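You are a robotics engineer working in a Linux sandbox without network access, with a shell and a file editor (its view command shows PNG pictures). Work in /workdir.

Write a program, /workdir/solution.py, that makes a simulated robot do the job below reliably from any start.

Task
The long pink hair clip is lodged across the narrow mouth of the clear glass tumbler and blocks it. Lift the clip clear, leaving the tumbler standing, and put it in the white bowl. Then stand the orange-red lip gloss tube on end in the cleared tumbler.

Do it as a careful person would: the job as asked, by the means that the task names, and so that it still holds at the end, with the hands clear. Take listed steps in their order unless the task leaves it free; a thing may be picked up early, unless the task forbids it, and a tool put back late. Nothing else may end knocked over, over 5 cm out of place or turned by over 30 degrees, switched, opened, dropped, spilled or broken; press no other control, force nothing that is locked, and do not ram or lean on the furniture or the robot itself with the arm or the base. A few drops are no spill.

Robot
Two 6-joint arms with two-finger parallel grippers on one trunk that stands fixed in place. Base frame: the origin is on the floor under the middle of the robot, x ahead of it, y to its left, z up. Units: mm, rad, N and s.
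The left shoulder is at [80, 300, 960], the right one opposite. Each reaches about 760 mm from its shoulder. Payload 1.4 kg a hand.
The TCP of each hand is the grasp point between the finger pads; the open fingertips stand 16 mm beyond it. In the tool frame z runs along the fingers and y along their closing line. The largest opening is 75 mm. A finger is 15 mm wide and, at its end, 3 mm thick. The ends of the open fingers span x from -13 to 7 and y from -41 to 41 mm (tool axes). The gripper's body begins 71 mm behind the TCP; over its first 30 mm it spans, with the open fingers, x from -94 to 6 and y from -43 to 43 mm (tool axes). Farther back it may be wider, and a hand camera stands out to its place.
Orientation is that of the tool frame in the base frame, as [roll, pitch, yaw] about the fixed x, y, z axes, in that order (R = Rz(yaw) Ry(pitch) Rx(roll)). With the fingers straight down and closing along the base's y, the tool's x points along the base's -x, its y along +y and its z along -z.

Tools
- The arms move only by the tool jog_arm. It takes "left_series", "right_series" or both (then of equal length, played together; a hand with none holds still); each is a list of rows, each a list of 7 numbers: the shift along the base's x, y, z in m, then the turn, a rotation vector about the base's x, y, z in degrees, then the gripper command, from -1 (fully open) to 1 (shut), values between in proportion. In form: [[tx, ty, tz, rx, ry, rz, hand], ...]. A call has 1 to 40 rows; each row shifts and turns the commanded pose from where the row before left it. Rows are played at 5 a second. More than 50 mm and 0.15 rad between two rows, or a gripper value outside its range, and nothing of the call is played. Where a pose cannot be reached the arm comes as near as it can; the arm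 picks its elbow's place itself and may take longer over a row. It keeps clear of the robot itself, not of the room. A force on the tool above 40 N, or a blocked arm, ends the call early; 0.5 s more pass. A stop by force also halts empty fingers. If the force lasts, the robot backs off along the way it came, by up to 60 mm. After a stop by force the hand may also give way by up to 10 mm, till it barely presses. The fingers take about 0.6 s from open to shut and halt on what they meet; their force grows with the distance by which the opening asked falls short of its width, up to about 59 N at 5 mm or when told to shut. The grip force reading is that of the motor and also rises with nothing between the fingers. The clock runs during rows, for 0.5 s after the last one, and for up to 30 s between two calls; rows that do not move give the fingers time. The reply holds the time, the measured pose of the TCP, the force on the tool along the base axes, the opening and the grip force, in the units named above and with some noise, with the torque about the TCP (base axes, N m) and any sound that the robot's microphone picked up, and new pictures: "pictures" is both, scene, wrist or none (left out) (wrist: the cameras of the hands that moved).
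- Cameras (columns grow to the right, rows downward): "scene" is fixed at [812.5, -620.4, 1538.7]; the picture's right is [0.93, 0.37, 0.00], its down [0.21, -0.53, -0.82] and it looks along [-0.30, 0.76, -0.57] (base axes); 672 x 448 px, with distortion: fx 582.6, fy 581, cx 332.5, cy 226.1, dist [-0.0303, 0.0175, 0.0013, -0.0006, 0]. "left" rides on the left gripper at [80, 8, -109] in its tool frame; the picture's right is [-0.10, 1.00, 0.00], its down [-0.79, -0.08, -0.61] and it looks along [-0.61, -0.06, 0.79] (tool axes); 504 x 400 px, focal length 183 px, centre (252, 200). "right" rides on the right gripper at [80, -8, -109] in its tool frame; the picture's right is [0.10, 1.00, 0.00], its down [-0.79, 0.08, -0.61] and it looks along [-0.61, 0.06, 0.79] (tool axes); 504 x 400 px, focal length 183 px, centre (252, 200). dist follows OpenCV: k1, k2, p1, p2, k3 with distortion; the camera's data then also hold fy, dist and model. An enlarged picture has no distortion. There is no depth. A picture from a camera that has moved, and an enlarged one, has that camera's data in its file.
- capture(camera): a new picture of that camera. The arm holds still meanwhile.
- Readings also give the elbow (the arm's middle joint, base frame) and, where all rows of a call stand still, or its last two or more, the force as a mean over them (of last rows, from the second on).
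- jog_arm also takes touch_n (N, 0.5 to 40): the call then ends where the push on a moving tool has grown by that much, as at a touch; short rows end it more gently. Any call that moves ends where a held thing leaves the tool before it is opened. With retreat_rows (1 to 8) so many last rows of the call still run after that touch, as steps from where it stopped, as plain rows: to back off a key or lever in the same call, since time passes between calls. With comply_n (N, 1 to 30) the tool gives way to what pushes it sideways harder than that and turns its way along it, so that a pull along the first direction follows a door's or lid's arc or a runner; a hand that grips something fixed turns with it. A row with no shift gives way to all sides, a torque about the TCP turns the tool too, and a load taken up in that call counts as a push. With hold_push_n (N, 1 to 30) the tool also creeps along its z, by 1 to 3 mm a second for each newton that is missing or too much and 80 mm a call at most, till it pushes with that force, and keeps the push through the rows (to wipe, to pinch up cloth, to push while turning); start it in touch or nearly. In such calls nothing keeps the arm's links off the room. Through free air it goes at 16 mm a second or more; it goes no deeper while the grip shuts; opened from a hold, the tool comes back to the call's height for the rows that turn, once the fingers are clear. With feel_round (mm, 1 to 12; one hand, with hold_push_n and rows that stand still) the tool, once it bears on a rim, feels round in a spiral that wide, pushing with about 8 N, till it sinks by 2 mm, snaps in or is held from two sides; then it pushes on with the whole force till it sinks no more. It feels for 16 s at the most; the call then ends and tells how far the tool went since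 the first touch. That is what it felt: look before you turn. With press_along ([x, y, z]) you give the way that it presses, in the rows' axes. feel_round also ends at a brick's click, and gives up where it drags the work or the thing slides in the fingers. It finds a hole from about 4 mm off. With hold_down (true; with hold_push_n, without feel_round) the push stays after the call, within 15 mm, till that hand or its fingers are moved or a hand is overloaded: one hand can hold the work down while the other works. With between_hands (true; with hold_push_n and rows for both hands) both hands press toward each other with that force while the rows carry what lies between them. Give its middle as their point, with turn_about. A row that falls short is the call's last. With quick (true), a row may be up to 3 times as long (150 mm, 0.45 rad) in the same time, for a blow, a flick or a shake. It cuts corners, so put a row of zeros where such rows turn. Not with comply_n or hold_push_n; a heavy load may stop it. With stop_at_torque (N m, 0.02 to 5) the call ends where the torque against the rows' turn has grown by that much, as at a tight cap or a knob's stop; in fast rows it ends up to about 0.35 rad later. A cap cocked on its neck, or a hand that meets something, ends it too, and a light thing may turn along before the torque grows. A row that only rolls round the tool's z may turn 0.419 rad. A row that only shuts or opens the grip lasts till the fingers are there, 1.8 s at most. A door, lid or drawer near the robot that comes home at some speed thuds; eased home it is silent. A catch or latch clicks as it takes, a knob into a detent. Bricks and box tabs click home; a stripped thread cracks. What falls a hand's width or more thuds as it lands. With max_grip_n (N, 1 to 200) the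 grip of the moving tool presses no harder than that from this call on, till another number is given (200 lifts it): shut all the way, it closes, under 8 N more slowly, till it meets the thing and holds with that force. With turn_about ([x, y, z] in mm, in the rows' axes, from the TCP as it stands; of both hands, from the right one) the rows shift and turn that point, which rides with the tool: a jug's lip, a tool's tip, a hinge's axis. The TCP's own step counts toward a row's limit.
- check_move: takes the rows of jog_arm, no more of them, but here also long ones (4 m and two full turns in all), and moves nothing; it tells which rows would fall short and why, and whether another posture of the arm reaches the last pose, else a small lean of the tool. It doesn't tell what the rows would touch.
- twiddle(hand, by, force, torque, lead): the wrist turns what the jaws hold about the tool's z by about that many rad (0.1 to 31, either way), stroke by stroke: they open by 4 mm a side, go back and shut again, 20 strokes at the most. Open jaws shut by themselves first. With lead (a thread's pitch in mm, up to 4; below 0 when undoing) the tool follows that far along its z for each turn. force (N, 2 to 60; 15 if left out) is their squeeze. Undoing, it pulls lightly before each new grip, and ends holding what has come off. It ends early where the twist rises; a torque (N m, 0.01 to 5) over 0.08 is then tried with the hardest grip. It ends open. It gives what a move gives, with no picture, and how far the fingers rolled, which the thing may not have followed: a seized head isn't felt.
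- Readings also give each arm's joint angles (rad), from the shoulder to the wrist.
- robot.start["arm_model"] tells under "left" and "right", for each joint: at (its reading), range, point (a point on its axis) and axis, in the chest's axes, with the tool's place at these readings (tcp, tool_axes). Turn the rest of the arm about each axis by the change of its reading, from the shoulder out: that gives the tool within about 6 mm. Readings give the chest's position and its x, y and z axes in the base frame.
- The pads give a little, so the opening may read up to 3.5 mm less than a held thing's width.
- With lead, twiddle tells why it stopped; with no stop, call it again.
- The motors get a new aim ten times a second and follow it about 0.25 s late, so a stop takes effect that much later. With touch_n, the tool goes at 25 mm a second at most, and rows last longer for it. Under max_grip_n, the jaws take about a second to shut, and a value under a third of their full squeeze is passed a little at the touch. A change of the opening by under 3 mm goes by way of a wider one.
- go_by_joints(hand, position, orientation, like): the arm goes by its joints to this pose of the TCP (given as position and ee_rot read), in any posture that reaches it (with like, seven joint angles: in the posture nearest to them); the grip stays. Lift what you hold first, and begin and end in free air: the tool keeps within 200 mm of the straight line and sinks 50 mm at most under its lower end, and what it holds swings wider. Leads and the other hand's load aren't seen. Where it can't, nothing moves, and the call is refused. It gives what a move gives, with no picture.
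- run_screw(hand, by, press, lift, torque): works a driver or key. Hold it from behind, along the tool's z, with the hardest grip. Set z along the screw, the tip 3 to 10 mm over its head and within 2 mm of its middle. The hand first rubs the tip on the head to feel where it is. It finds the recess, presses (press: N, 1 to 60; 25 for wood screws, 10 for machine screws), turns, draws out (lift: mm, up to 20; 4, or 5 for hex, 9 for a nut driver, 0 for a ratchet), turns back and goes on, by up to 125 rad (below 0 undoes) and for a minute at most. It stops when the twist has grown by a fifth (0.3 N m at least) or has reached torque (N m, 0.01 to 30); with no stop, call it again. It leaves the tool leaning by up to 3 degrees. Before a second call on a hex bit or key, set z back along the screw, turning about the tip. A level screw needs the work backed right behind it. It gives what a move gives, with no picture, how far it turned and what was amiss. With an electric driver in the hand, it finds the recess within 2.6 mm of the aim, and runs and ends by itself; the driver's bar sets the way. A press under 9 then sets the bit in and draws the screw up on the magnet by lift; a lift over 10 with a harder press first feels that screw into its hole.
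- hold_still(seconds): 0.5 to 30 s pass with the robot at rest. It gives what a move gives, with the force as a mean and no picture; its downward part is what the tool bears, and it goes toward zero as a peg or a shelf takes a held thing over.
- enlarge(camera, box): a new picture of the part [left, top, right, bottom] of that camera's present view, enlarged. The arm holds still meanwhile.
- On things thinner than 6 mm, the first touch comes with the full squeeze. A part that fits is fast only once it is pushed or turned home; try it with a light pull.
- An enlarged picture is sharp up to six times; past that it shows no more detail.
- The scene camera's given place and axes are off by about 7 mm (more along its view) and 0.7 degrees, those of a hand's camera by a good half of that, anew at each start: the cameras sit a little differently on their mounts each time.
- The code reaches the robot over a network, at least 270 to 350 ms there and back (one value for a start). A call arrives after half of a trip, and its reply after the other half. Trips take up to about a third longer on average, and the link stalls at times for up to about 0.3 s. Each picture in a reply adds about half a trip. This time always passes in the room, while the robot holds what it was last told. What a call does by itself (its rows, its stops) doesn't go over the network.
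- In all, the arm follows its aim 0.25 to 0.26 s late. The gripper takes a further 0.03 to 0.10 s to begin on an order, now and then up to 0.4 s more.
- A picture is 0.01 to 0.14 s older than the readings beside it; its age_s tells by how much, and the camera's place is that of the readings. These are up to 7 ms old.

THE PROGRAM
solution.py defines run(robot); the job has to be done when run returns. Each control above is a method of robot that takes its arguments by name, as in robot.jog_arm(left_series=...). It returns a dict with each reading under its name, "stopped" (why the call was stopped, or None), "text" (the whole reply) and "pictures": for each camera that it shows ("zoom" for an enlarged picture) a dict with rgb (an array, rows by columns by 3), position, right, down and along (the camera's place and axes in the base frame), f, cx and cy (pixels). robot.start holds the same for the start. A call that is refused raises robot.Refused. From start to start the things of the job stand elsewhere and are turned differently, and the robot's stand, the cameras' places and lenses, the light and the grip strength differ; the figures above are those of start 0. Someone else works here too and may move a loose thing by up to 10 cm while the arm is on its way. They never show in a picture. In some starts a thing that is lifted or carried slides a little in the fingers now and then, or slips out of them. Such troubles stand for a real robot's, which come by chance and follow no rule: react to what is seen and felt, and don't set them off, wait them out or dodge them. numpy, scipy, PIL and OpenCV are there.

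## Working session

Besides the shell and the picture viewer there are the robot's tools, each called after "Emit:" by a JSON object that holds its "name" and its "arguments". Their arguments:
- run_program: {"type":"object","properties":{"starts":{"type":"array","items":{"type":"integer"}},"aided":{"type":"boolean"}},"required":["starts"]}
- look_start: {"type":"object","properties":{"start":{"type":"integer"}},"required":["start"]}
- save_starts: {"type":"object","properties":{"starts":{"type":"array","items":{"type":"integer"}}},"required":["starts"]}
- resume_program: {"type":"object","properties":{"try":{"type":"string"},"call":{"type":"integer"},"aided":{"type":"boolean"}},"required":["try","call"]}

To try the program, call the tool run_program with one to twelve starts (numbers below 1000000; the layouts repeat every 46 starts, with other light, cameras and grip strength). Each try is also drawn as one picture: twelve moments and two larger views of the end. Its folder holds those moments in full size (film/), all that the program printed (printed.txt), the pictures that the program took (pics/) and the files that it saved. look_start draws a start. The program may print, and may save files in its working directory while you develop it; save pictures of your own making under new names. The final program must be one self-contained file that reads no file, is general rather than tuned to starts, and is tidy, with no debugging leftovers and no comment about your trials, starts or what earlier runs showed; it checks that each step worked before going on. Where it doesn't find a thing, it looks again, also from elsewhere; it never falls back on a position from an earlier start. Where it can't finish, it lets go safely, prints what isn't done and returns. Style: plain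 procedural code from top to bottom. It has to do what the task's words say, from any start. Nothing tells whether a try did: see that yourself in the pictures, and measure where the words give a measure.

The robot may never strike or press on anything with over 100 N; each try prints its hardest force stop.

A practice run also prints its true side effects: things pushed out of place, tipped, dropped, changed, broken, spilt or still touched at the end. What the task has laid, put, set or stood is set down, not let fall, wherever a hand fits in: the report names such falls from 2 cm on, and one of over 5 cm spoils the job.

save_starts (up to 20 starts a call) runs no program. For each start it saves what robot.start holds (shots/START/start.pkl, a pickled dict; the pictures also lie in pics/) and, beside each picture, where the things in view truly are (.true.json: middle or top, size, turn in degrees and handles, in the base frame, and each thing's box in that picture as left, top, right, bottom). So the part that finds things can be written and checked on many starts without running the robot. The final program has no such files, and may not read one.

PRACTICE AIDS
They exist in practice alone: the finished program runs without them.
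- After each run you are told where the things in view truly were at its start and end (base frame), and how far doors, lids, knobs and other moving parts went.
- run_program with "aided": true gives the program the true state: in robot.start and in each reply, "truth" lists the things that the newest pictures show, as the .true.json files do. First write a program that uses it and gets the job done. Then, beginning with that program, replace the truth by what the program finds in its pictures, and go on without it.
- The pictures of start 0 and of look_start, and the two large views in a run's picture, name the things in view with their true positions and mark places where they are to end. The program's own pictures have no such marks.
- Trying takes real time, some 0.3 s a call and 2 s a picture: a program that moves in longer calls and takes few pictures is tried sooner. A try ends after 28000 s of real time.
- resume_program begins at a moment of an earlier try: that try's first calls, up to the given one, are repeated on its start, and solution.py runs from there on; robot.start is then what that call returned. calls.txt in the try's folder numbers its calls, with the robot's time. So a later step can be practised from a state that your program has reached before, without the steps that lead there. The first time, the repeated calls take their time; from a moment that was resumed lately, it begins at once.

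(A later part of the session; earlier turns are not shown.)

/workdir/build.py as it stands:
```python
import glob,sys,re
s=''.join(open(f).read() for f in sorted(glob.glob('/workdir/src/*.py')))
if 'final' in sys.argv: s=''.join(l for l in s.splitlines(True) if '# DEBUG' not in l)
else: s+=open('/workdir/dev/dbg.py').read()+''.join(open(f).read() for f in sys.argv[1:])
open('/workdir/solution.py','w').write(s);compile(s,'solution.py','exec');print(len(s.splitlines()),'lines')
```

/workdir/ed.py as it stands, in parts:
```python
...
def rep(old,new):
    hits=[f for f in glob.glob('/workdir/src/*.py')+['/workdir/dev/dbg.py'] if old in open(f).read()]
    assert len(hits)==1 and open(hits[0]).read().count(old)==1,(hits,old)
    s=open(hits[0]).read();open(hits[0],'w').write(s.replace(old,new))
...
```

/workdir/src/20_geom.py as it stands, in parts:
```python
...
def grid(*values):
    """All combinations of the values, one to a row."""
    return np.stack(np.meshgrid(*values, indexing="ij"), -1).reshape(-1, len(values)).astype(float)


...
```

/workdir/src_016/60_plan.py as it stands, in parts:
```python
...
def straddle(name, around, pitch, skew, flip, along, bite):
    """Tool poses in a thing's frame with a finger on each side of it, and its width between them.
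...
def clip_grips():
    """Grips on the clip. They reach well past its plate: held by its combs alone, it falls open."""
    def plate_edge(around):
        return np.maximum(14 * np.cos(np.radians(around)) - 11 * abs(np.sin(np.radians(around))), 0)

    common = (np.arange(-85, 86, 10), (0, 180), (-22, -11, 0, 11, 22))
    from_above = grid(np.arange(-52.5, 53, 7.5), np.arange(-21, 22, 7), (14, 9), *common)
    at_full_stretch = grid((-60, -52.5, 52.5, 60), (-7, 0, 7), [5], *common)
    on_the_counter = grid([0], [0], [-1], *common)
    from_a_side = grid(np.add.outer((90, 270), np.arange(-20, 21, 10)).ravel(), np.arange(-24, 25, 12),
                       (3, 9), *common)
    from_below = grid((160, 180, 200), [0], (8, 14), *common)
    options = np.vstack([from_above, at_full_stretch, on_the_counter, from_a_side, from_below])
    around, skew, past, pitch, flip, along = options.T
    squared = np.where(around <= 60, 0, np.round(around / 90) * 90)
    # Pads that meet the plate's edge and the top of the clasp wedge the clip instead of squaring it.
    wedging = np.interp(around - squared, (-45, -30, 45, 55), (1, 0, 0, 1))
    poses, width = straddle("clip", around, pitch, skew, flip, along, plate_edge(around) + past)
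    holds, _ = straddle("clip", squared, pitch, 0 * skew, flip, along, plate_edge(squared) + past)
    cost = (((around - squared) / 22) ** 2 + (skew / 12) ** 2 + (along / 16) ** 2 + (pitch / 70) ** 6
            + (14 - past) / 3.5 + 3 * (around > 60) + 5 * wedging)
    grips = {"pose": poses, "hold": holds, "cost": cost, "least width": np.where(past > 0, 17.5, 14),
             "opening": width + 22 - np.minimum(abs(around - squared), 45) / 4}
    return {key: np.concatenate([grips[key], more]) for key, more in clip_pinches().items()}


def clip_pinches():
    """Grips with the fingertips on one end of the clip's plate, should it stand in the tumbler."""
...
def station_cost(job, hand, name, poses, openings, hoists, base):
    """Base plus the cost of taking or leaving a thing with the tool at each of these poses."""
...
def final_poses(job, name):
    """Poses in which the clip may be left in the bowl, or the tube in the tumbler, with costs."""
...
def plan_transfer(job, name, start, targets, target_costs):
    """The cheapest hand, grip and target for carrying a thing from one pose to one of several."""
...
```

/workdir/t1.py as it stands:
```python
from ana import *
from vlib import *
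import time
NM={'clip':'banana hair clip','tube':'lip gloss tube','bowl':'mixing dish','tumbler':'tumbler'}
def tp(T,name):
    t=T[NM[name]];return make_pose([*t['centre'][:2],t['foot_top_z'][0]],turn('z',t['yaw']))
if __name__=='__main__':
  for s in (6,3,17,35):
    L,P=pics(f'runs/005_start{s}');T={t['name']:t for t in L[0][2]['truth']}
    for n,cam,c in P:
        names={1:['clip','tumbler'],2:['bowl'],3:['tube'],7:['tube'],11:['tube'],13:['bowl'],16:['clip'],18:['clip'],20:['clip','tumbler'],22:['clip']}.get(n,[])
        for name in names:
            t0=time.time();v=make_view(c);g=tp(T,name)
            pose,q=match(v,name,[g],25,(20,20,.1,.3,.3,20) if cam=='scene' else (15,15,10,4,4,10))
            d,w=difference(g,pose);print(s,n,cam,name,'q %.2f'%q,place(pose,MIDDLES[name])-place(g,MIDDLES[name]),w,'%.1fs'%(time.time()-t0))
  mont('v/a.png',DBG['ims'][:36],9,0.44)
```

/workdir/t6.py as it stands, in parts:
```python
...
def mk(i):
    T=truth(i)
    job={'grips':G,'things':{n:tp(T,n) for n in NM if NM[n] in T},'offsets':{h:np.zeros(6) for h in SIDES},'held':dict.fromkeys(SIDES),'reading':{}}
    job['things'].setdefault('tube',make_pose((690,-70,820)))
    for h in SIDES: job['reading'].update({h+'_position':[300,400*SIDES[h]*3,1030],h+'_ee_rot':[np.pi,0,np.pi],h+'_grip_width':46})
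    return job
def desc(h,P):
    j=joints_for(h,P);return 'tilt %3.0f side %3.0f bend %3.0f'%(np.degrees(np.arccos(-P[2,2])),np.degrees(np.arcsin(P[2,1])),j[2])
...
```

```bash
cd /workdir && cat src/70_act.py
```

```text
# ---------------------------------------------------------------- handling

SQUEEZE = {"clip": 25.0, "tube": 30.0}
# Below this opening the pads have turned a thing that they met askew square to themselves.
SQUARED_WIDTH = {"clip": 23.5, "tube": 28.5}
SWINGS = make_pose(rotation=turn("y", [[0], [-20], [20], [-45], [45]]))


def withdraw(job, hand):
    """Draw the open fingers back from whatever they are round, the soft joints' play taken up first."""
    for _ in range(4):
        before = tool_pose(job, hand)
        glide(job, hand, shifted(before, UP * 8))
        if tool_pose(job, hand)[2, 3] > before[2, 3] + 1.5:
            break
    tool = tool_pose(job, hand)
    return glide(job, hand, shifted(tool, APPROACH * way_out(tool)))


def park(job, hand):
    rest = make_pose((370, 320 * SIDES[hand], COUNTER + 200), pointing(0, 5))
    if length(tool_pose(job, hand)[:3, 3] - rest[:3, 3]) > 40:
        travel(job, hand, rest)


def let_go(job, hand):
    """Open the fingers a little and draw them away."""
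    name, in_hand = job["held"][hand]
    job["held"][hand], job["things"][name] = None, tool_pose(job, hand) @ in_hand
    set_opening(job, hand, min(job["reading"][hand + "_grip_width"] + 20, WIDEST))
    jog(job, hand, np.zeros((2, 6)))
    debug_truth(job, name, "released")  # DEBUG
    withdraw(job, hand)


def tube_in_hand(view, before, others):
    """The held tube's pose in the tool frame: unmoved unless it fits clearly better slid or swung."""
    in_hand, to_beat = before, 0.4
    unmoved = [([pose], 12, (2, 1, 2, 2, 4, 2)) for pose in (before, *others)]
    slid = ([before], 45, (10, 1, 10, 2, 5, 2))
    swung = (list(SWINGS @ before), 55, (10, 1, 10, 2, 10, 2))
    for guesses, slack, spread in (*unmoved, slid, swung):
        pose, quality = match(view, "tube", guesses, slack, spread)
        if quality > to_beat:
            in_hand = pose
        if quality > to_beat or slack < 45:
            to_beat = max(to_beat, quality + 0.15)
    DBG["q"] = to_beat - 0.15  # DEBUG
    # Smaller turns than this are within the error of the fit.
    if lean(np.linalg.inv(before) @ in_hand) < 7:
        return shifted(before, place(in_hand, MIDDLES["tube"]) - place(before, MIDDLES["tube"]))
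    return in_hand


def clip_in_hand(view, before, others):
    """The held clip's pose in the tool frame; it may have slid, or swung about the pads."""
    in_hand, quality = trace_clip(view, [before, *others], grid([0], np.arange(-60, 61, 7.5), [0]), 25,
                                  (8, 1.5, 8, 7, 15, 7), np.linalg.inv(before)[:3, 3])
    return in_hand if quality >= FAIR_FIT["clip"] else before


def check_hold(job, hand, others=()):
    """Measure how the thing now sits in the fingers. False if it has left them.

    others are further ways in which it may sit there without having slid.
    """
    name, before = job["held"][hand]
    jog(job, hand, np.zeros((2, 6)))
    if job["reading"][hand + "_grip_width"] < 4:
        return False
    around = outline_of(name, tool_pose(job, hand) @ SWINGS @ before).reshape(-1, 3)
    view = dict(hand_view(job, hand, around, 20) or hand_view(job, hand), pose=job["mounts"][hand])
    measure = clip_in_hand if name == "clip" else tube_in_hand
    job["held"][hand] = (name, measure(view, before, others))
    debug_held(job, hand, before, float(DBG["q"]))  # DEBUG
    return True


def check_lean(job, hand):
    """Correct the held tube's lean by the fixed camera, which sees it from another side."""
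    name, in_hand = job["held"][hand]
    tool = tool_pose(job, hand)
    pose = tool @ in_hand
    view = scene_view(job, outline_of(name, pose), 30)
    if view is not None:
        seen, quality = match(view, name, [pose], 25, (10, 10, 10, 5, 5, 1))
        if quality > 0.7:
            ray = (pose[:3, 3] - view["pose"][:3, 3]) @ pose[:3, :3] * (1, 1, 0)
            axis = pose[:3, :3] @ ray / length(ray)
            turned = nudged(tool, np.r_[0, 0, 0, axis * (difference(pose, seen)[1] @ axis)])
            job["held"][hand] = (name, np.linalg.inv(tool) @ turned @ in_hand)
        debug_held(job, hand, in_hand, quality)  # DEBUG


def avoid_grip(job, name, plan):
    """Make a grip that has failed, and those like it, less attractive."""
    grips = job["grips"][name]
    change = (grips["pose"] - plan["pose"]) * (1, 1, 1, 1 / 25)
    grips["cost"] = grips["cost"] + 2 * (length(change.reshape(-1, 16)) < 0.4)


def close_in(job, hand, goals):
    """Go through poses that lie close together, making up for the joints' lag at each.

    False if something holds the hand up; the push is then taken off again.
    """
    behind = np.zeros(6)
    for goal in goals:
        if not settle(job, hand, goal, tries=1):
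            return False
        behind += np.concatenate(difference(goal, tool_pose(job, hand)))
        debug(job, "  in", difference(goal, tool_pose(job, hand))[0] @ goal[:3, :3])  # DEBUG
        if behind[:3] @ way_out(goal) > 27:
            pieces = int(length(behind) / 8) + 1
            jog(job, hand, [behind / pieces] * pieces)
            return False
    return True


def pick_up(job, name, plan):
    """Close in on a thing by the hand's camera, grip it and lift it. False if that fails."""
    hand = plan["hand"]

    def station(distance):
        goal = job["things"][name] @ plan["pose"]
        return shifted(goal, distance * way_out(goal))

    job["opening"][hand] = plan["opening"]
    if not (travel(job, hand, station(APPROACH)) and look(job, hand, name, 20)
            and settle(job, hand, station(APPROACH), 7)):
        return False
    if not (close_in(job, hand, [station(distance) for distance in (57, 45, 32, 18)])
            and fit_of(job, hand, name, 8, learn=False) > 0.35
            and close_in(job, hand, [station(-job["deeper"])] * 4)
            and tool_pose(job, hand)[2, 3] < station(0)[2, 3] + 5):
        print(f"The fingers did not get round the {name}.")
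        avoid_grip(job, name, plan)
        withdraw(job, hand)
        return False
    debug_truth(job, name, "before closing", hand, station(0))  # DEBUG
    set_opening(job, hand, 0.0, max_grip_n=SQUEEZE[name])
    pose, tool, width = job["things"].pop(name), tool_pose(job, hand), job["reading"][hand + "_grip_width"]
    as_met = np.linalg.inv(tool) @ pose
    job["held"][hand] = (name, as_met)
    job["site of"].pop(name, None)
    debug(job, "closed", width, job["reading"][hand + "_grip_force"])  # DEBUG
    if width < plan["least width"]:
        print(f"The fingers have no proper hold on the {name}.")
        job["deeper"] = min(job["deeper"] + 3, 6)
        avoid_grip(job, name, plan)
        let_go(job, hand)
        return False
    job["deeper"] = 0
    settle(job, hand, shifted(tool, UP * hoist_for(job, name, pose)), 6)
    if width < SQUARED_WIDTH[name] and not np.allclose(plan["hold"], plan["pose"]):
        squared = np.linalg.inv(plan["hold"]) @ plan["pose"] @ as_met
        roll = squared[:3, 1] * (difference(squared, as_met)[1] @ squared[:3, 1])
        rolled = [nudged(squared, np.r_[0, 0, 0, share * roll]) for share in (0.5, 1)]
        job["held"][hand] = (name, squared)
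        check_hold(job, hand, [as_met] + rolled * (name == "clip"))
    return True


def release_pose(job, plan, firmness):
    """Where the tool has to be to leave what it holds, and how high above that it can arrive.

    The greater the firmness, the more it keeps to the target that was chosen before.
    """
    hand = plan["hand"]
    name, in_hand = job["held"][hand]
    targets, costs = final_poses(job, name) if plan["vessel"] else plan["places"]
    tools, hoists = targets @ np.linalg.inv(in_hand), hoists_for(job, name, targets)
    astray = length((targets[:, :3, :3] - plan["target"][:3, :3]).reshape(-1, 9))
    costs = station_cost(job, hand, name, tools, job["reading"][hand + "_grip_width"] + 20, hoists,
                         costs + firmness * astray)
    debug(job, "release cost", costs.min())  # DEBUG
    if not np.isfinite(costs.min()):
        return None, None
    plan["target"] = targets[costs.argmin()]
    return tools[costs.argmin()], hoists[costs.argmin()]


def lower(job, hand, goal, beyond):
    """Go down to a pose, and up to beyond mm on, till the hand stalls, and ease off the push.

    False if it stalls too high. lost is how far the command has run ahead, the joints' play aside.
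    """
    height, lost, overshoot = tool_pose(job, hand)[2, 3] - goal[2, 3], -20.0, 0.0
    while height > -beyond and lost < np.interp(height, (4, 12), (8, 25)):
        step = np.clip(height - 9, 3.5, 35)
        if not glide(job, hand, shifted(goal, UP * (height - step)), 7.0):
            return False
        sunk = height - (tool_pose(job, hand)[2, 3] - goal[2, 3])
        overshoot = np.clip(overshoot + sunk - step, 0, 12)
        height, lost = height - sunk, lost + step - sunk if abs(sunk) < 0.4 * step else -overshoot
        debug(job, "  down", step, difference(goal, tool_pose(job, hand))[0])  # DEBUG
    if lost > 4:
        glide(job, hand, shifted(tool_pose(job, hand), UP * (lost - 4)))
    return height < 15


def centred_on(job, hand, vessel, goal):
    """The goal, moved along with the vessel if a last look from right above shows that well."""
    before = job["things"].get(vessel)
    if vessel is None or fit_of(job, hand, vessel, 18, learn=False) < 0.45:
        return goal
    return shifted(goal, (job["things"][vessel] - before)[:3, 3] * (1, 1, 0))


def carry(job, plan):
    """Carry what the hand holds over its place, make sure of that place and lower it there.

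    False if the thing is still in the air and in the fingers.
    """
    hand, vessel = plan["hand"], plan["vessel"]
    name, sure = job["held"][hand][0], False
    for attempt in range(7):
        if not check_hold(job, hand):
            print(f"The {name} has slipped out of the fingers.")
            return True
        if sure and name == "tube":
            check_lean(job, hand)
        goal, hoist = release_pose(job, plan, 2 + 3 * attempt ** 2)
        if goal is None:
            break
        above = shifted(goal, UP * hoist)
        shift, spin = difference(tool_pose(job, hand), above)
        if sure and length(shift) < 55 and length(spin) < 15:
            if settle(job, hand, above, 5) and lower(job, hand, centred_on(job, hand, vessel, goal),
                                                     3 if name == "clip" else 10):
                debug_truth(job, name, "down", hand, goal)  # DEBUG
                return True
            settle(job, hand, above, 6)
            sure = False
        elif travel(job, hand, shifted(above, UP * 28)):
            sure = vessel is None or still_there(job, hand, vessel)
            if not sure:
                print(f"The {vessel} is not seen where it stood; looking for it.")
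                park(job, OTHER[hand])
                inspect(job, hand, vessel)
    return False


def put_aside(job, hand):
    """Leave what the hand holds on bare counter."""
    name, in_hand = job["held"][hand]
    print(f"Setting the {name} down on the counter.")
    pose = tool_pose(job, hand) @ in_hand
    plan = {"hand": hand, "vessel": None, "target": pose, "places": counter_poses(job, name, pose, True)}
    if not carry(job, plan):
        tool = tool_pose(job, hand)
        lowest = place(tool @ job["held"][hand][1], SOLIDS[name])[:, 2].min()
        lower(job, hand, shifted(tool, UP * (COUNTER - lowest)), 10)
    let_go(job, hand)


# ---------------------------------------------------------------- the job

STEPS = {"clip": "the hair clip is not in the bowl",
         "tube": "the lip gloss tube does not stand in the tumbler"}


def clip_shows_in_bowl(job, source):
    bowl = job["things"]["bowl"]
    view = view_from(job, source, outline_of("bowl", bowl), 10)
    if view is None:
        return False
    middle = silhouette(view, [circle(BOWL_RADIUS - 20, BOWL_HEIGHT)], bowl)
    debug(job, "pink share", source, colour_mask(view, "clip")[middle > 0].mean(), debug_error("clip", job["things"]["clip"]))  # DEBUG
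    return (colour_mask(view, "clip") * middle).sum() > 0.1 * middle.sum()


def is_done(job, hand, name):
    """Look whether the clip shows in the middle of the bowl, or the tube upright in the tumbler."""
    if name == "clip":
        inspect(job, hand, "bowl")
        return clip_shows_in_bowl(job, hand)
    inspect(job, hand, "tube")
    inspect(job, hand, "tumbler")
    return in_vessel(job, name, job["things"][name]) == "tumbler" and lean(job["things"][name]) < 10


def bring(job, name):
    """Get a thing into its vessel, and see that it is there."""
    for _ in range(8):
        plan = plan_move(job, name)
        hand = plan["hand"]
        park(job, OTHER[hand])
        if hand not in job["ready"]:
            calibrate_mount(job, hand)
        if plan["vessel"]:
            inspect(job, hand, plan["vessel"])
        inspect(job, hand, name)
        holder = in_vessel(job, name, job["things"][name])
        if holder and look(job, hand, holder, 28):
            look(job, hand, name, 28)
        elif name == "clip":
            look_under_clip(job, hand)
        plan = plan_move(job, name)
        if not np.isfinite(plan["cost"]):
            raise RuntimeError(f"neither hand can take the {name} and reach the {GOALS[name]} with it")
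        if plan["hand"] == hand and pick_up(job, name, plan):
            if carry(job, plan):
                let_go(job, hand)
            else:
                put_aside(job, hand)
            if plan["vessel"] and is_done(job, hand, name):
                return
        inspect(job, hand, name)
    raise RuntimeError(f"the {name} would not go into the {GOALS[name]}")


def begin(robot):
    """All that the program knows about the robot and the things."""
    job = {"robot": robot, "reading": robot.start, "things": {}, "sightings": [], "sites": [], "site of": {},
           "scene spots": {}, "scene shift": np.zeros(3), "offsets": {hand: np.zeros(6) for hand in SIDES},
           "opening": dict.fromkeys(SIDES, WIDEST), "held": dict.fromkeys(SIDES), "ready": set(),
           "greys": {source: [] for source in ("scene", *SIDES)}, "deeper": 0,
           "grips": {"clip": clip_grips(), "tube": tube_grips()}}
    job["mounts"] = {hand: np.linalg.inv(read_pose(job, hand)) @ camera_pose(robot.start["pictures"][hand])
                     for hand in SIDES}
    return job


def run(robot):
    robot = debug_robot(robot)  # DEBUG
    job, left_to_do = begin(robot), list(STEPS)
    try:
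        for hand in SIDES:
            park(job, hand)
        for name in ("bowl", "tube", "clip"):
            find(job, name)
        if not look_under_clip(job, "scene"):
            find(job, "tumbler")
        for name in STEPS:
            bring(job, name)
            left_to_do.remove(name)
        for hand in SIDES:
            park(job, hand)
        if not (clip_shows_in_bowl(job, "scene") or is_done(job, nearest_hand(job, "bowl"), "clip")):
            left_to_do.append("clip")
            bring(job, "clip")
            left_to_do.remove("clip")
    except (RuntimeError, robot.Refused) as trouble:
        print(f"Stopping: {trouble}.")
    for hand in SIDES:
        if job["held"][hand]:
            put_aside(job, hand)
        park(job, hand)
    for name in left_to_do:
        print(f"Not done: {STEPS[name]}.")
    if not left_to_do:
        print("The hair clip lies in the bowl and the lip gloss tube stands in the tumbler.")
```

```bash
cd /workdir && cat t6.py && cat ed.py && cat brief.sh && python3 t6.py clip 13 16 24 32
```

```text
from t1 import *
from kin import truth
import sys
t0=time.time();G={'clip':clip_grips(),'tube':tube_grips()};print([len(g['pose']) for g in G.values()],time.time()-t0)
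def mk(i):
    T=truth(i)
    job={'grips':G,'things':{n:tp(T,n) for n in NM if NM[n] in T},'offsets':{h:np.zeros(6) for h in SIDES},'held':dict.fromkeys(SIDES),'reading':{}}
    job['things'].setdefault('tube',make_pose((690,-70,820)))
    for h in SIDES: job['reading'].update({h+'_position':[300,400*SIDES[h]*3,1030],h+'_ee_rot':[np.pi,0,np.pi],h+'_grip_width':46})
    return job
def desc(h,P):
    j=joints_for(h,P);return 'tilt %3.0f side %3.0f bend %3.0f'%(np.degrees(np.arccos(-P[2,2])),np.degrees(np.arcsin(P[2,1])),j[2])
if __name__=='__main__':
  for i in map(int,sys.argv[2:]) if sys.argv[2:] else range(40):
    job=mk(i);name=sys.argv[1]
    if name=='tube': del job['things']['clip']
    t0=time.time();st=job['things'][name];p=plan_transfer(job,name,st,*final_poses(job,name))
    if np.isfinite(p['cost']):
        g=p['pose'];print(i,p['hand'],'%.1f w%.0f'%(p['cost'],p['opening']),g[:3,3].round(),'skew %.0f'%np.degrees(np.arcsin(g[1,1])),desc(p['hand'],st@g),'|',desc(p['hand'],p['target']@p['hold']),np.degrees(np.arcsin(p['target'][2,:2])).round(),'h%.0f'%(place(p.get('target',st),MIDDLES[name])[2]-820),'%.0fs'%(time.time()-t0))
    else: print(i,'none','h%.0f'%(place(p.get('target',st),MIDDLES[name])[2]-820),'%.0fs'%(time.time()-t0))
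import glob
def rep(old,new):
    hits=[f for f in glob.glob('/workdir/src/*.py')+['/workdir/dev/dbg.py'] if old in open(f).read()]
    assert len(hits)==1 and open(hits[0]).read().count(old)==1,(hits,old)
    s=open(hits[0]).read();open(hits[0],'w').write(s.replace(old,new))
def fn(name,new):
    """replace a whole function"""
    import re
    for f in glob.glob('/workdir/src/*.py'):
        s=open(f).read();m=re.search(r'^def %s\(.*?(?=\n\n\n|\Z)'%name,s,re.S|re.M)
        if m: open(f,'w').write(s[:m.start()]+new.strip('\n')+(s[m.end():] or '\n'));return
    raise KeyError(name)
# usage: brief.sh run start...
r=$1; shift
for s in "$@"; do echo == $s; grep -E "PLAN|closed|held|] down|pink|before closing" runs/${r}_start$s/debug.txt | sed -E 's/ at \[[^]]*\]//; s/ +/ /g; s/\[ /[/g' | cut -c1-140; done
[62920, 49680] 1.848801612854004
13 left 20.0 w71 [-12.  21.  21.] skew 24 tilt  81 side -59 bend  82 | tilt  71 side -23 bend  38 [-42.  40.] h47 1s
16 left 20.6 w68 [13. 22. 19.] skew -24 tilt  81 side  59 bend  41 | tilt  71 side  23 bend  30 [42. 40.] h47 0s
24 left 7.2 w42 [ 4. -0. 15.] skew 0 tilt  49 side  38 bend  35 | tilt  57 side   0 bend  71 [ 0. 22.] h43 2s
32 left 13.8 w46 [ 6. -0. 16.] skew -7 tilt  58 side -45 bend  33 | tilt  57 side   0 bend  75 [  0. -22.] h43 2s
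```

```bash
cd /workdir && cat > t12.py <<'E'
from t6 import *
g=G['clip'];n=len(g['pose']);npin=len(clip_pinches()['pose'])
pin=np.arange(n)>=n-npin
for i in map(int,sys.argv[1:]):
  for label,mask in (('pinch',pin),('narrow',~pin&(g['opening']<56)),('wide',~pin&(g['opening']>=56))):
    job=mk(i);job['grips']={'clip':{k:v[mask] for k,v in g.items()}}
    st=job['things']['clip'];p=plan_transfer(job,'clip',st,*final_poses(job,'clip'))
    if np.isfinite(p['cost']):
        q=p['pose'];print(i,label,p['hand'],'%.1f w%.0f'%(p['cost'],p['opening']),q[:3,3].round(),q[:3,1].round(2),q[:3,2].round(2),desc(p['hand'],st@q),'|',desc(p['hand'],p['target']@p['hold']))
    else: print(i,label,'none')
  print(st[:3,3],st[:3,:3].round(2),job['things']['bowl'][:3,3])
E
python3 t12.py 13 16 32 0 27; cat src/40_arm.py
```

```text
[62920, 49680] 2.1735892295837402
13 pinch none
13 narrow left 20.8 w50 [-2. -0. 20.] [-0.71  0.   -0.71] [ 0.58  0.57 -0.58] tilt  55 side -45 bend  37 | tilt  64 side  28 bend  25
13 wide left 20.0 w71 [-12.  21.  21.] [-0.31  0.41 -0.86] [ 0.91  0.39 -0.15] tilt  81 side -59 bend  82 | tilt  71 side -23 bend  38
[711. 210. 912.] [[ 0.98  0.19  0.  ]
 [-0.19  0.98 -0.  ]
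 [-0.    0.    1.  ]] [732.  76. 820.]
16 pinch none
16 narrow left 30.9 w47 [ 10. -11.  20.] [-0.6  -0.12  0.79] [-0.69  0.57 -0.44] tilt  64 side  52 bend  24 | tilt  54 side  53 bend  32
16 wide left 20.6 w68 [13. 22. 19.] [-0.31 -0.41  0.86] [-0.91  0.39 -0.15] tilt  81 side  59 bend  41 | tilt  71 side  23 bend  30
[775. 112. 912.] [[-0.99  0.12  0.  ]
 [-0.12 -0.99 -0.  ]
 [-0.    0.    1.  ]] [702. -17. 820.]
32 pinch none
32 narrow left 13.8 w46 [ 6. -0. 16.] [ 0.7  -0.12 -0.7 ] [-0.63 -0.57 -0.53] tilt  58 side -45 bend  33 | tilt  57 side   0 bend  75
32 wide left 18.7 w68 [13. 22. 19.] [-0.31 -0.41  0.86] [-0.91  0.39 -0.15] tilt  81 side  59 bend  60 | tilt  63 side  25 bend  56
[739. 134. 912.] [[-0.84 -0.54  0.  ]
 [ 0.54 -0.84  0.  ]
 [ 0.    0.    1.  ]] [572.  80. 820.]
0 pinch left 18.8 w42 [  3. -47.   5.] [-0.89 -0.41 -0.19] [-0.36  0.9  -0.25] tilt  75 side -11 bend  38 | tilt  40 side   0 bend  56
0 narrow left 6.3 w44 [  0. -11.  14.] [-1.  0.  0.] [ 0.    0.91 -0.42] tilt  65 side   0 bend  42 | tilt  43 side   0 bend  51
0 wide left 9.8 w57 [ 2. -0.  9.] [-0.94  0.24 -0.25] [ 0.34  0.79 -0.5 ] tilt  60 side -15 bend  48 | tilt  43 side   0 bend  51
[720. 285. 912.] [[ 0.56  0.83  0.  ]
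 [-0.83  0.56 -0.  ]
 [-0.    0.    1.  ]] [586. -12. 820.]
27 pinch left 15.4 w35 [ 0. 48.  4.] [ 1. -0.  0.] [ 0.   -0.98 -0.17] tilt  80 side   0 bend  41 | tilt  40 side   0 bend  50
27 narrow left 12.6 w42 [ 2. -0. 14.] [ 0.79 -0.   -0.61] [-0.35 -0.82 -0.46] tilt  63 side -37 bend  29 | tilt  43 side   0 bend  47
27 wide left 16.6 w59 [-0. 22.  4.] [ 0.93 -0.36  0.  ] [-0.32 -0.85 -0.42] tilt  65 side   0 bend  31 | tilt  34 side   0 bend  40
[771. 269. 912.] [[-0.62 -0.79  0.  ]
 [ 0.79 -0.62  0.  ]
 [ 0.    0.    1.  ]] [592.  -7. 820.]
# ---------------------------------------------------------------- the arms

SIDES = {"left": 1.0, "right": -1.0}
OTHER = {"left": "right", "right": "left"}
SHOULDER_AHEAD, UPPER_ARM, FOREARM, WRIST = 20.0, 264.0, 252.3, 74.0
WRIST_IN_TOOL = (-44.0, 0.0, -166.4)
FINGERS_DOWN = np.diag([-1.0, 1.0, -1.0])
WIDEST = 75.0


def arm_base(hand):
    return np.array([60.0, 300.0 * SIDES[hand], 960.0])


def bearing(hand, point):
    """Direction of a point from the arm's base, in degrees."""
    x, y = np.asarray(point)[:2] - arm_base(hand)[:2]
    return np.degrees(np.arctan2(y, x))


def pointing(heading, tilt):
    """Tool rotation with the fingers leaning from straight down by tilt, toward the heading."""
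    return turn("ZY", np.stack(np.broadcast_arrays(heading, -np.asarray(tilt)), -1)) @ FINGERS_DOWN


def joints_for(hand, pose):
    """Swing, upper arm's rise, elbow's bend, wrist's pitch, wrist's yaw and roll, in degrees."""
    x, y, height = np.moveaxis(place(pose, WRIST_IN_TOOL) - arm_base(hand), -1, 0)
    swing = np.arctan2(y, x)
    out = np.stack([np.cos(swing), np.sin(swing), 0 * swing], -1)
    tool_x, tool_z = pose[..., :3, 0], pose[..., :3, 2]
    pitch = np.arctan2(tool_z[..., 2], (tool_z * out).sum(-1))
    yaw = np.arcsin(np.clip((tool_z * np.cross(UP, out)).sum(-1), -1, 1))
    under = out * np.sin(pitch)[..., None] - UP * np.cos(pitch)[..., None]
    roll = np.arctan2((np.cross(under, tool_x) * tool_z).sum(-1), (under * tool_x).sum(-1))
    ahead = np.hypot(x, y) - SHOULDER_AHEAD - WRIST * np.cos(pitch)
    above = height - WRIST * np.sin(pitch)
    cosine = (ahead ** 2 + above ** 2 - UPPER_ARM ** 2 - FOREARM ** 2) / (2 * UPPER_ARM * FOREARM)
    bend = np.arccos(np.clip(cosine, -1, 1))
    rise = (np.arctan2(above, ahead)
            + np.arctan2(FOREARM * np.sin(bend), UPPER_ARM + FOREARM * np.cos(bend)))
    return np.degrees(np.stack([swing, rise, bend, rise - bend - pitch, yaw, roll], -1))


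def pose_for(hand, joints):
    swing, rise, bend, wrist, yaw, roll = np.moveaxis(joints, -1, 0)
    slopes = np.radians([rise, rise - bend, rise - bend - wrist])
    ahead = SHOULDER_AHEAD + np.tensordot((UPPER_ARM, FOREARM, WRIST), np.cos(slopes), 1)
    above = np.tensordot((UPPER_ARM, FOREARM, WRIST), np.sin(slopes), 1)
    centre = np.stack([ahead * np.cos(np.radians(swing)), ahead * np.sin(np.radians(swing)), above], -1)
    rotation = pointing(swing, 90 + rise - bend - wrist) @ turn("XZ", np.stack([-yaw, roll], -1))
    return make_pose(arm_base(hand) + centre - rotation @ WRIST_IN_TOOL, rotation)


def short_of_stretch(joints, bend):
    """Joints for nearly the same pose, drawn in as far as it takes to keep this bend in the elbow."""
    return joints + max(bend - joints[2], 0) * np.array([0, 0.5, 1, -0.5, 0, 0])


def shortfall(value, wanted, least):
    """A cost: 0 from wanted upward, 1 at least, and infinite below that."""
    return np.where(value < least, np.inf, np.clip((wanted - value) / (wanted - least), 0, 1) ** 2)


def strain(hand, poses):
    """A cost that grows as the poses bring the arm's joints near their ends."""
    _, rise, bend, wrist, yaw, roll = np.moveaxis(joints_for(hand, poses), -1, 0)
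    return (2 * shortfall(bend, 34, 12) + shortfall(-bend, -135, -150) + shortfall(-rise, -115, -135)
            + shortfall(-abs(wrist - 13.8), -72, -84) + shortfall(-abs(yaw), -68, -82)
            + shortfall(-abs(roll), -100, -114))


def with_offsets(hand, poses, offsets):
    """The poses that the tool takes if the joints stand off by these degrees."""
    joints = joints_for(hand, poses)
    return pose_for(hand, joints + offsets) @ np.linalg.inv(pose_for(hand, joints)) @ poses


# ---------------------------------------------------------------- clearance

SLIDE = 18.0
FINGER_POINTS = np.vstack([finger((15.5, 11, 6, 1, -4, -10, -16), (0, 0.33, 0.67, 1)),
                           finger((-23, -31, -40, -50, -62), (0, 0.3, 1))])
# Balls (x, y, z, radius in the tool frame) round the gripper's body, its motors and its camera.
BODY_BALLS = np.vstack([grid((-6, -32, -58, -84), (-32, 0, 32), [-76], [15]),
                        grid([-44], [0], (-105, -135, -165), [33]), [(-105, 0, -166, 45)],
                        grid((5, 25, 45, 65), [0], [-120], [11]), grid([86], (-7, 7), [-117], [17])])
SOLIDS = {
    "clip": np.vstack([OUTLINES["clip"][0][::2], OUTLINES["clip"][1][::3], OUTLINES["clip"][2][::2]]),
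    "tube": np.vstack([circle(TUBE_RADIUS, z, 8) for z in np.linspace(0, TUBE_LENGTH, 12)]),
}
# Middle line of each vessel's wall as (radius, height), and half of its thickness.
WALLS = {
    "tumbler": (np.array([(0, TUMBLER_FLOOR - 1.7), (33.5, TUMBLER_FLOOR - 1.7),
                          (TUMBLER_RADIUS, TUMBLER_HEIGHT - 1.7)]), 1.7),
    "bowl": (np.array([(0, 3), (27, 3), (40, 16), (47.5, 31), (50, BOWL_HEIGHT - 2)]), 2.0),
    "tube": (np.array([(0, 8), (0, TUBE_LENGTH - 12)]), TUBE_RADIUS),
}


def distance_to(name, pose, points):
    """Distance of points from the surface of a thing."""
    local = (points - pose[:3, 3]) @ pose[:3, :3]
    if name == "clip":
        return length(np.maximum(abs(local - (0, 0, 18)) - (6, 41, 13), 0)) - 5
    line, half = WALLS[name]
    radius, height = np.hypot(local[..., 0], local[..., 1]), local[..., 2]
    nearest = np.inf
    for (r, z), (dr, dz) in zip(line, np.diff(line, axis=0)):
        t = np.clip(((radius - r) * dr + (height - z) * dz) / (dr * dr + dz * dz), 0, 1)
        nearest = np.minimum(nearest, (radius - r - t * dr) ** 2 + (height - z - t * dz) ** 2)
    return np.sqrt(nearest) - half


def gap(job, points, without=(), radii=0.0):
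    """Least distance of each set of points from the counter and the things on it."""
    nearest = points[..., 2] - COUNTER + (np.inf if "counter" in without else 0)
    for name, pose in job["things"].items():
        if name not in without:
            nearest = np.minimum(nearest, distance_to(name, pose, points))
    return (nearest - radii).min(-1)


def through_a_wall(job, points):
    """Whether each set of points reaches, below a vessel's rim, to both sides of its wall."""
    through = False
    for name in GOALS.values():
        (radii, heights), local = WALLS[name][0][1:].T, points - job["things"][name][:3, 3]
        below = local[..., 2] < heights[-1]
        inside = length(local[..., :2]) < np.interp(local[..., 2], heights, radii)
        through = through | (below & inside).any(-1) & (below & ~inside).any(-1)
    return through


def body_gap(job, poses):
    """Least distance of the hand behind its fingers from the counter and the things on it."""
    return gap(job, place(poses, BODY_BALLS[:, :3]), radii=BODY_BALLS[:, 3])


def posture_cost(job, hand, poses):
    """A cost for poses that strain the arm, crowd the hand's body or swing it out to the wall."""
    cost = strain(hand, poses)
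    fine = np.isfinite(cost)
    outmost = (place(poses[fine], BODY_BALLS[:, :3])[..., 1] * SIDES[hand] + BODY_BALLS[:, 3]).max(-1)
    cost[fine] += (3 * shortfall(body_gap(job, poses[fine]), 22, 6)
                   + 4 * shortfall(-outmost, -470, -590))
    return cost


def free_room(job, hand, poses):
    """Least distance from everything else of the hand and of what it holds, should that slide down."""
    points = finger_pair(FINGER_POINTS, job["reading"][hand + "_grip_width"])
    other_hand = place(tool_pose(job, OTHER[hand]), (-20, 0, -100))
    room = (length(place(poses, BODY_BALLS[:, :3]) - other_hand) - BODY_BALLS[:, 3]).min(-1) - 150
    room = np.minimum(room, np.minimum(body_gap(job, poses), gap(job, place(poses, points))))
    if job["held"][hand]:
        name, in_hand = job["held"][hand]
        for slide in (0, SLIDE):
            room = np.minimum(room, gap(job, place(poses @ in_hand, SOLIDS[name]) - UP * slide))
    return room


# ---------------------------------------------------------------- moving

def read_pose(job, hand):
    reading = job["reading"]
    rotation = Rotation.from_euler("xyz", reading[hand + "_ee_rot"]).as_matrix()
    return make_pose(reading[hand + "_position"], rotation)


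def tool_pose(job, hand):
    """The tool's pose: the reading, corrected by what the hand's camera has shown."""
    return with_offsets(hand, read_pose(job, hand), job["offsets"][hand])


def jog(job, hand, steps, **options):
    """Play steps of (mm, degrees) with the hand's present grip. False if the robot stopped them."""
    grip = float(np.clip(1 - 2 * job["opening"][hand] / WIDEST, -1, 1))
    rows = [[*(step[:3] / 1000).tolist(), *step[3:].tolist(), grip] for step in np.array(steps, float)]
    for first in range(0, len(rows), 40):
        job["reading"] = job["robot"].jog_arm(**{hand + "_series": rows[first:first + 40]}, **options)
        if job["reading"]["stopped"]:
            print(f"The {hand} arm was stopped: {job['reading']['stopped']}")
            return False
    return True


def set_opening(job, hand, opening, **options):
    job["opening"][hand] = opening
    return jog(job, hand, [np.zeros(6)], **options)


def eased(start, end, pace):
    """Fractions of the way between two poses, slow at both ends, in steps of about pace mm."""
    shift, spin = difference(start, end)
    count = int(np.ceil(max(length(shift), 4 * length(spin), 0.1) / pace))
    return (1 - np.cos(np.pi * np.arange(1, count + 1) / count)) / 2


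def glide(job, hand, goal, pace=12.0):
    """Go straight to a pose."""
    start, goal = tool_pose(job, hand), pose_for(hand, short_of_stretch(joints_for(hand, goal), 12))
    shares = np.diff(eased(start, goal, pace), prepend=0)
    return jog(job, hand, np.outer(shares, np.concatenate(difference(start, goal))))


def settle(job, hand, goal, within=1.5, tries=3):
    """Take out what the soft joints have left of the way."""
    for _ in range(tries):
        shift, spin = difference(tool_pose(job, hand), goal)
        if length(shift) < within and length(spin) < within:
            break
        if not glide(job, hand, goal, 6.0):
            return False
    return True


def route(hand, stations):
    """Poses along a way that leads through these sets of joint angles."""
    legs = [pose_for(hand, stations[0])[None]]
    for start, end in itertools.pairwise(stations):
        if abs(end - start).max() > 0.01:
            count = int(np.ceil(abs((end - start) * (1, 1, 0.6, 0.5, 0.45, 0.4)).max() / 2.2)) + 1
            shares = (1 - np.cos(np.pi * np.arange(1, count + 1) / count)) / 2
            legs.append(pose_for(hand, start + np.outer(shares, end - start)))
    return np.concatenate(legs)


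def travel(job, hand, goal):
    """Go to a pose, raising the arm on the way by as much as it takes to pass over everything."""
    start, end = joints_for(hand, tool_pose(job, hand)), short_of_stretch(joints_for(hand, goal), 20)
    ends = free_room(job, hand, pose_for(hand, np.array([start, end])))

    def raised(joints, degrees):
        return joints + (0, degrees, 0, np.clip(94 - joints[3], 0, degrees), 0, 0)

    best = (np.inf, None)
    for first, second in sorted(itertools.product((0, 4, 8, 13, 19), repeat=2), key=sum):
        if first + second >= best[0]:
            break
        poses = route(hand, [start, raised(start, first), raised(end, second), end])
        gone = [length(poses[:, :3, 3] - poses[index, :3, 3]) for index in (0, -1)]
        wanted = np.minimum(28, np.minimum(ends[0] + 0.2 * gone[0], ends[1] + 0.2 * gone[1]) - 2)
        cost = first + second + 4 * max(0, (wanted - free_room(job, hand, poses)).max())
        if cost < best[0]:
            best = (cost, poses)
    steps = []
    for before, after in itertools.pairwise(with_offsets(hand, best[1], -job["offsets"][hand])):
        step = np.concatenate(difference(before, after))
        pieces = int(max(length(step[:3]) / 42, length(step[3:]) / 8)) + 1
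        steps += [step / pieces] * pieces
    return jog(job, hand, steps)
```

```bash
cd /workdir && cp -r src src_017 && cat > /tmp/e.py <<'E'
from ed import *
rep("+ 5 * wedging)","+ 20 * wedging)")
E
PYTHONPATH=. python3 /tmp/e.py && python3 t6.py clip 13 16 32 && python3 t12.py 13 16 && python3 build.py
```

```text
[62920, 49680] 2.131711006164551
13 left 20.0 w71 [-12.  21.  21.] skew 24 tilt  81 side -59 bend  82 | tilt  71 side -23 bend  38 [-42.  40.] h47 1s
16 left 20.6 w68 [13. 22. 19.] skew -24 tilt  81 side  59 bend  41 | tilt  71 side  23 bend  30 [42. 40.] h47 1s
32 left 13.8 w46 [ 6. -0. 16.] skew -7 tilt  58 side -45 bend  33 | tilt  57 side   0 bend  75 [  0. -22.] h43 2s
[62920, 49680] 1.7658677101135254
13 pinch none
13 narrow left 35.8 w50 [-2. -0. 20.] [-0.71  0.   -0.71] [ 0.58  0.57 -0.58] tilt  55 side -45 bend  37 | tilt  64 side  28 bend  25
13 wide left 20.0 w71 [-12.  21.  21.] [-0.31  0.41 -0.86] [ 0.91  0.39 -0.15] tilt  81 side -59 bend  82 | tilt  71 side -23 bend  38
[711. 210. 912.] [[ 0.98  0.19  0.  ]
 [-0.19  0.98 -0.  ]
 [-0.    0.    1.  ]] [732.  76. 820.]
16 pinch none
16 narrow left 42.2 w47 [ 10. -11.  20.] [-0.6  -0.12  0.79] [-0.69  0.57 -0.44] tilt  64 side  52 bend  24 | tilt  54 side  53 bend  32
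16 wide left 20.6 w68 [13. 22. 19.] [-0.31 -0.41  0.86] [-0.91  0.39 -0.15] tilt  81 side  59 bend  41 | tilt  71 side  23 bend  30
[775. 112. 912.] [[-0.99  0.12  0.  ]
 [-0.12 -0.99 -0.  ]
 [-0.    0.    1.  ]] [702. -17. 820.]
1878 lines
```

```bash
cd /workdir && cat > /tmp/e.py <<'E'
from ed import *
rep("+ 20 * wedging)","+ 5 * wedging)")
rep("""    on_the_counter = grid([0], [0], [-1], *common)
""","""    crosswise = grid(np.arange(-30, 31, 10), (-42, -35, -28, 28, 35, 42), (14, 9), *common)
    on_the_counter = grid([0], [0], [-1], *common)
""")
rep("at_full_stretch, on_the_counter, from_a_side","at_full_stretch, crosswise, on_the_counter, from_a_side")
E
PYTHONPATH=. python3 /tmp/e.py && cat > t13.py <<'E'
from t6 import *
common = (np.arange(-85, 86, 5), (0, 180), (-33,-22, -11, 0, 11, 22,33))
options=grid(np.arange(-37.5, 38, 7.5), (-49,-42, -35, -28,-21,21, 28, 35, 42,49), (14, 9), *common)
around, skew, past, pitch, flip, along = options.T
def plate_edge(around):
    return np.maximum(14 * np.cos(np.radians(around)) - 11 * abs(np.sin(np.radians(around))), 0)
poses, width = straddle("clip", around, pitch, skew, flip, along, plate_edge(around) + past)
holds, _ = straddle("clip", 0*around, pitch, 0 * skew, flip, along, plate_edge(0*around) + past)
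cost = (((around) / 22) ** 2 + (skew / 18) ** 2 + (along / 16) ** 2 + (pitch / 70) ** 6+ (14 - past) / 3.5)
g={"pose": poses, "hold": holds, "cost": np.where(width+12>75,np.inf,cost), "least width": cost*0,"opening": np.minimum(width + 16,75),'opt':options}
for i in map(int,sys.argv[1:]):
    job=mk(i);job['grips']={'clip':g}
    st=job['things']['clip'];p=plan_transfer(job,'clip',st,*final_poses(job,'clip'))
    if np.isfinite(p['cost']):
        q=p['pose'];print(i,p['hand'],'%.1f w%.0f'%(p['cost'],p['opening']),p['opt'],q[:3,3].round(),q[:3,1].round(2),q[:3,2].round(2),desc(p['hand'],st@q),'|',desc(p['hand'],p['target']@p['hold']))
    else: print(i,'none')
    t=station_cost(job,'left','clip',st@g['pose'],g['opening'],35,g['cost'])
    for k in np.argsort(t)[:5]: print('   ',t[k].round(1),options[k],g['opening'][k].round(),desc('left',st@g['pose'][k]))
E
python3 t13.py 13 16 32 24 27
```

```text
[78040, 49680] 1.8239030838012695
13 left 16.8 w62 [-37.5 -21.    9.   25.    0.   33. ] [-0. 32. 18.] [-0.74  0.36 -0.57] [ 0.67  0.39 -0.63] tilt  51 side -35 bend  35 | tilt  71 side -23 bend  25
    7.8 [-30. -28.  14.  35.   0.  22.] 73.0 tilt  55 side -26 bend  29
    8.1 [-30. -28.   9.  40.   0.  22.] 73.0 tilt  59 side -26 bend  36
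    8.2 [-30. -28.  14.  40.   0.  22.] 75.0 tilt  59 side -26 bend  34
    8.2 [-37.5 -28.   14.   30.    0.   22. ] 75.0 tilt  57 side -33 bend  43
    8.3 [-37.5 -28.   14.   25.    0.   22. ] 75.0 tilt  53 side -33 bend  37
16 left 24.7 w75 [-15.  49.   9.  85.   0. -33.] [ 10. -25.   5.] [-0.63 -0.75 -0.17] [-0.7   0.65 -0.28] tilt  74 side -10 bend  23 | tilt  54 side   0 bend  34
    16.3 [37.5 28.   9.  60.   0.  22. ] 75.0 tilt  81 side  33 bend  20
    19.5 [-15.  49.   9.  85.   0. -33.] 75.0 tilt  74 side -10 bend  23
    21.5 [ -7.5  42.    9.   85.    0.  -22. ] 70.0 tilt  80 side  -6 bend  21
    21.7 [ -7.5  49.    9.   80.    0.  -33. ] 73.0 tilt  74 side  -5 bend  26
    21.8 [-15.  49.  14.  85.   0. -33.] 72.0 tilt  74 side -10 bend  24
32 left 14.4 w72 [ 22.5 -35.    9.  -50.  180.  -11. ] [  2. -14.  10.] [ 0.76 -0.57 -0.31] [-0.65 -0.63 -0.43] tilt  65 side -18 bend  28 | tilt  28 side   0 bend  44
    12.7 [ 30. -35.   9. -45. 180. -22.] 73.0 tilt  66 side -24 bend  32
    12.8 [ 30. -42.  14. -40. 180. -22.] 75.0 tilt  63 side -22 bend  26
    12.8 [ 37.5 -42.    9.  -35.  180.  -22. ] 75.0 tilt  65 side -27 bend  35
    12.9 [ 37.5 -35.   14.  -40.  180.  -33. ] 72.0 tilt  67 side -30 bend  33
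    13.0 [ 30. -42.   9. -40. 180. -22.] 75.0 tilt  63 side -22 bend  27
24 left 9.5 w75 [22.5 35.   9.  45.   0.  11. ] [ 1. 12. 12.] [-0.76 -0.57  0.31] [-0.65  0.58 -0.5 ] tilt  60 side  18 bend  46 | tilt  33 side   0 bend  42
    6.3 [22.5 35.  14.  40.   0.  11. ] 75.0 tilt  55 side  18 bend  37
    6.9 [30. 35. 14. 30.  0. 11.] 74.0 tilt  53 side  24 bend  33
    7.0 [22.5 35.   9.  40.   0.  11. ] 75.0 tilt  55 side  18 bend  37
    7.1 [22.5 35.   9.  45.   0.  11. ] 75.0 tilt  60 side  18 bend  46
    7.2 [30. 28. 14. 35.  0. 22.] 66.0 tilt  55 side  26 bend  35
27 left 12.2 w56 [ 15. -21.   9. -60. 180.   0.] [ 0. -1.  8.] [ 0.9  -0.36 -0.24] [-0.43 -0.81 -0.4 ] tilt  66 side -14 bend  29 | tilt  38 side   0 bend  42
    9.3 [ -7.5 -35.    9.  -70.  180.   11. ] 73.0 tilt  66 side   6 bend  34
    9.5 [-15. -35.   9. -75. 180.  22.] 72.0 tilt  67 side  12 bend  41
    9.6 [-15. -35.   9. -70. 180.  22.] 72.0 tilt  62 side  12 bend  28
    9.7 [-22.5 -35.   14.  -75.  180.   22. ] 75.0 tilt  63 side  18 bend  32
    9.7 [ -7.5 -28.    9.  -70.  180.   22. ] 61.0 tilt  67 side   7 bend  37
```

```bash
cd /workdir && cp src_017/*.py src/ && diff -r src src_017 && cat dev/drop.py && python3 build.py dev/drop.py
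```

```text
MODES = {(611, 231): "A", (562, 296): "B", (511, 209): "C", (627, 255): "D", (571, 181): "E", (577, 246): "B2", (620, 338): "C2", (574, 325): "D2", (531, 269): "A", (665, 277): "A", (521, 244): "D3", (513, 97): "B"}
_pick_up, _let_go = pick_up, let_go
def mode():
    c = {t["name"]: t for t in DBG["log"][0][3]["truth"]}["tumbler"]["centre"]
    return None if DBG.get("dropped") else MODES.get((int(c[0]), int(c[1])))
def pick_up(job, name, plan):
    ok = _pick_up(job, name, plan); m = mode(); hand = plan["hand"]
    if ok and m and m[0] in {"clip": "ABC", "tube": "D"}[name]:
        DBG["dropped"] = True
        tool = tool_pose(job, hand); pose = tool @ job["held"][hand][1]
        if m[0] == "B":
            goals = [nudged(tool, np.r_[0, 0, -8, pose[:3, 0] * a]) for a in (50, -50)]
            settle(job, hand, min(goals, key=lambda g: strain(hand, g)), 3)
        if m[0] == "C": settle(job, hand, shifted(tool, (20, -48, -20) if m == "C" else (45, -20, -20)), 4)
        if m[0] == "D": settle(job, hand, nudged(tool, np.r_[0, 0, -15, {"D": (-22, 0, 0), "D2": (0, -22, 0), "D3": (12, 18, 0)}[m]]), 4)
        set_opening(job, hand, 60); jog(job, hand, np.zeros((4, 6)))
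        glide(job, hand, shifted(tool_pose(job, hand), (-30, 0, 60))); set_opening(job, hand, 0)
        debug(job, "DROPPED", m)
    return ok
def let_go(job, hand):
    if mode() == "E" and job["held"][hand][0] == "tube":
        DBG["dropped"] = True
        settle(job, hand, nudged(tool_pose(job, hand), np.r_[0, 12, 8, -17, 0, 0]), 2)
    _let_go(job, hand)
1904 lines
```

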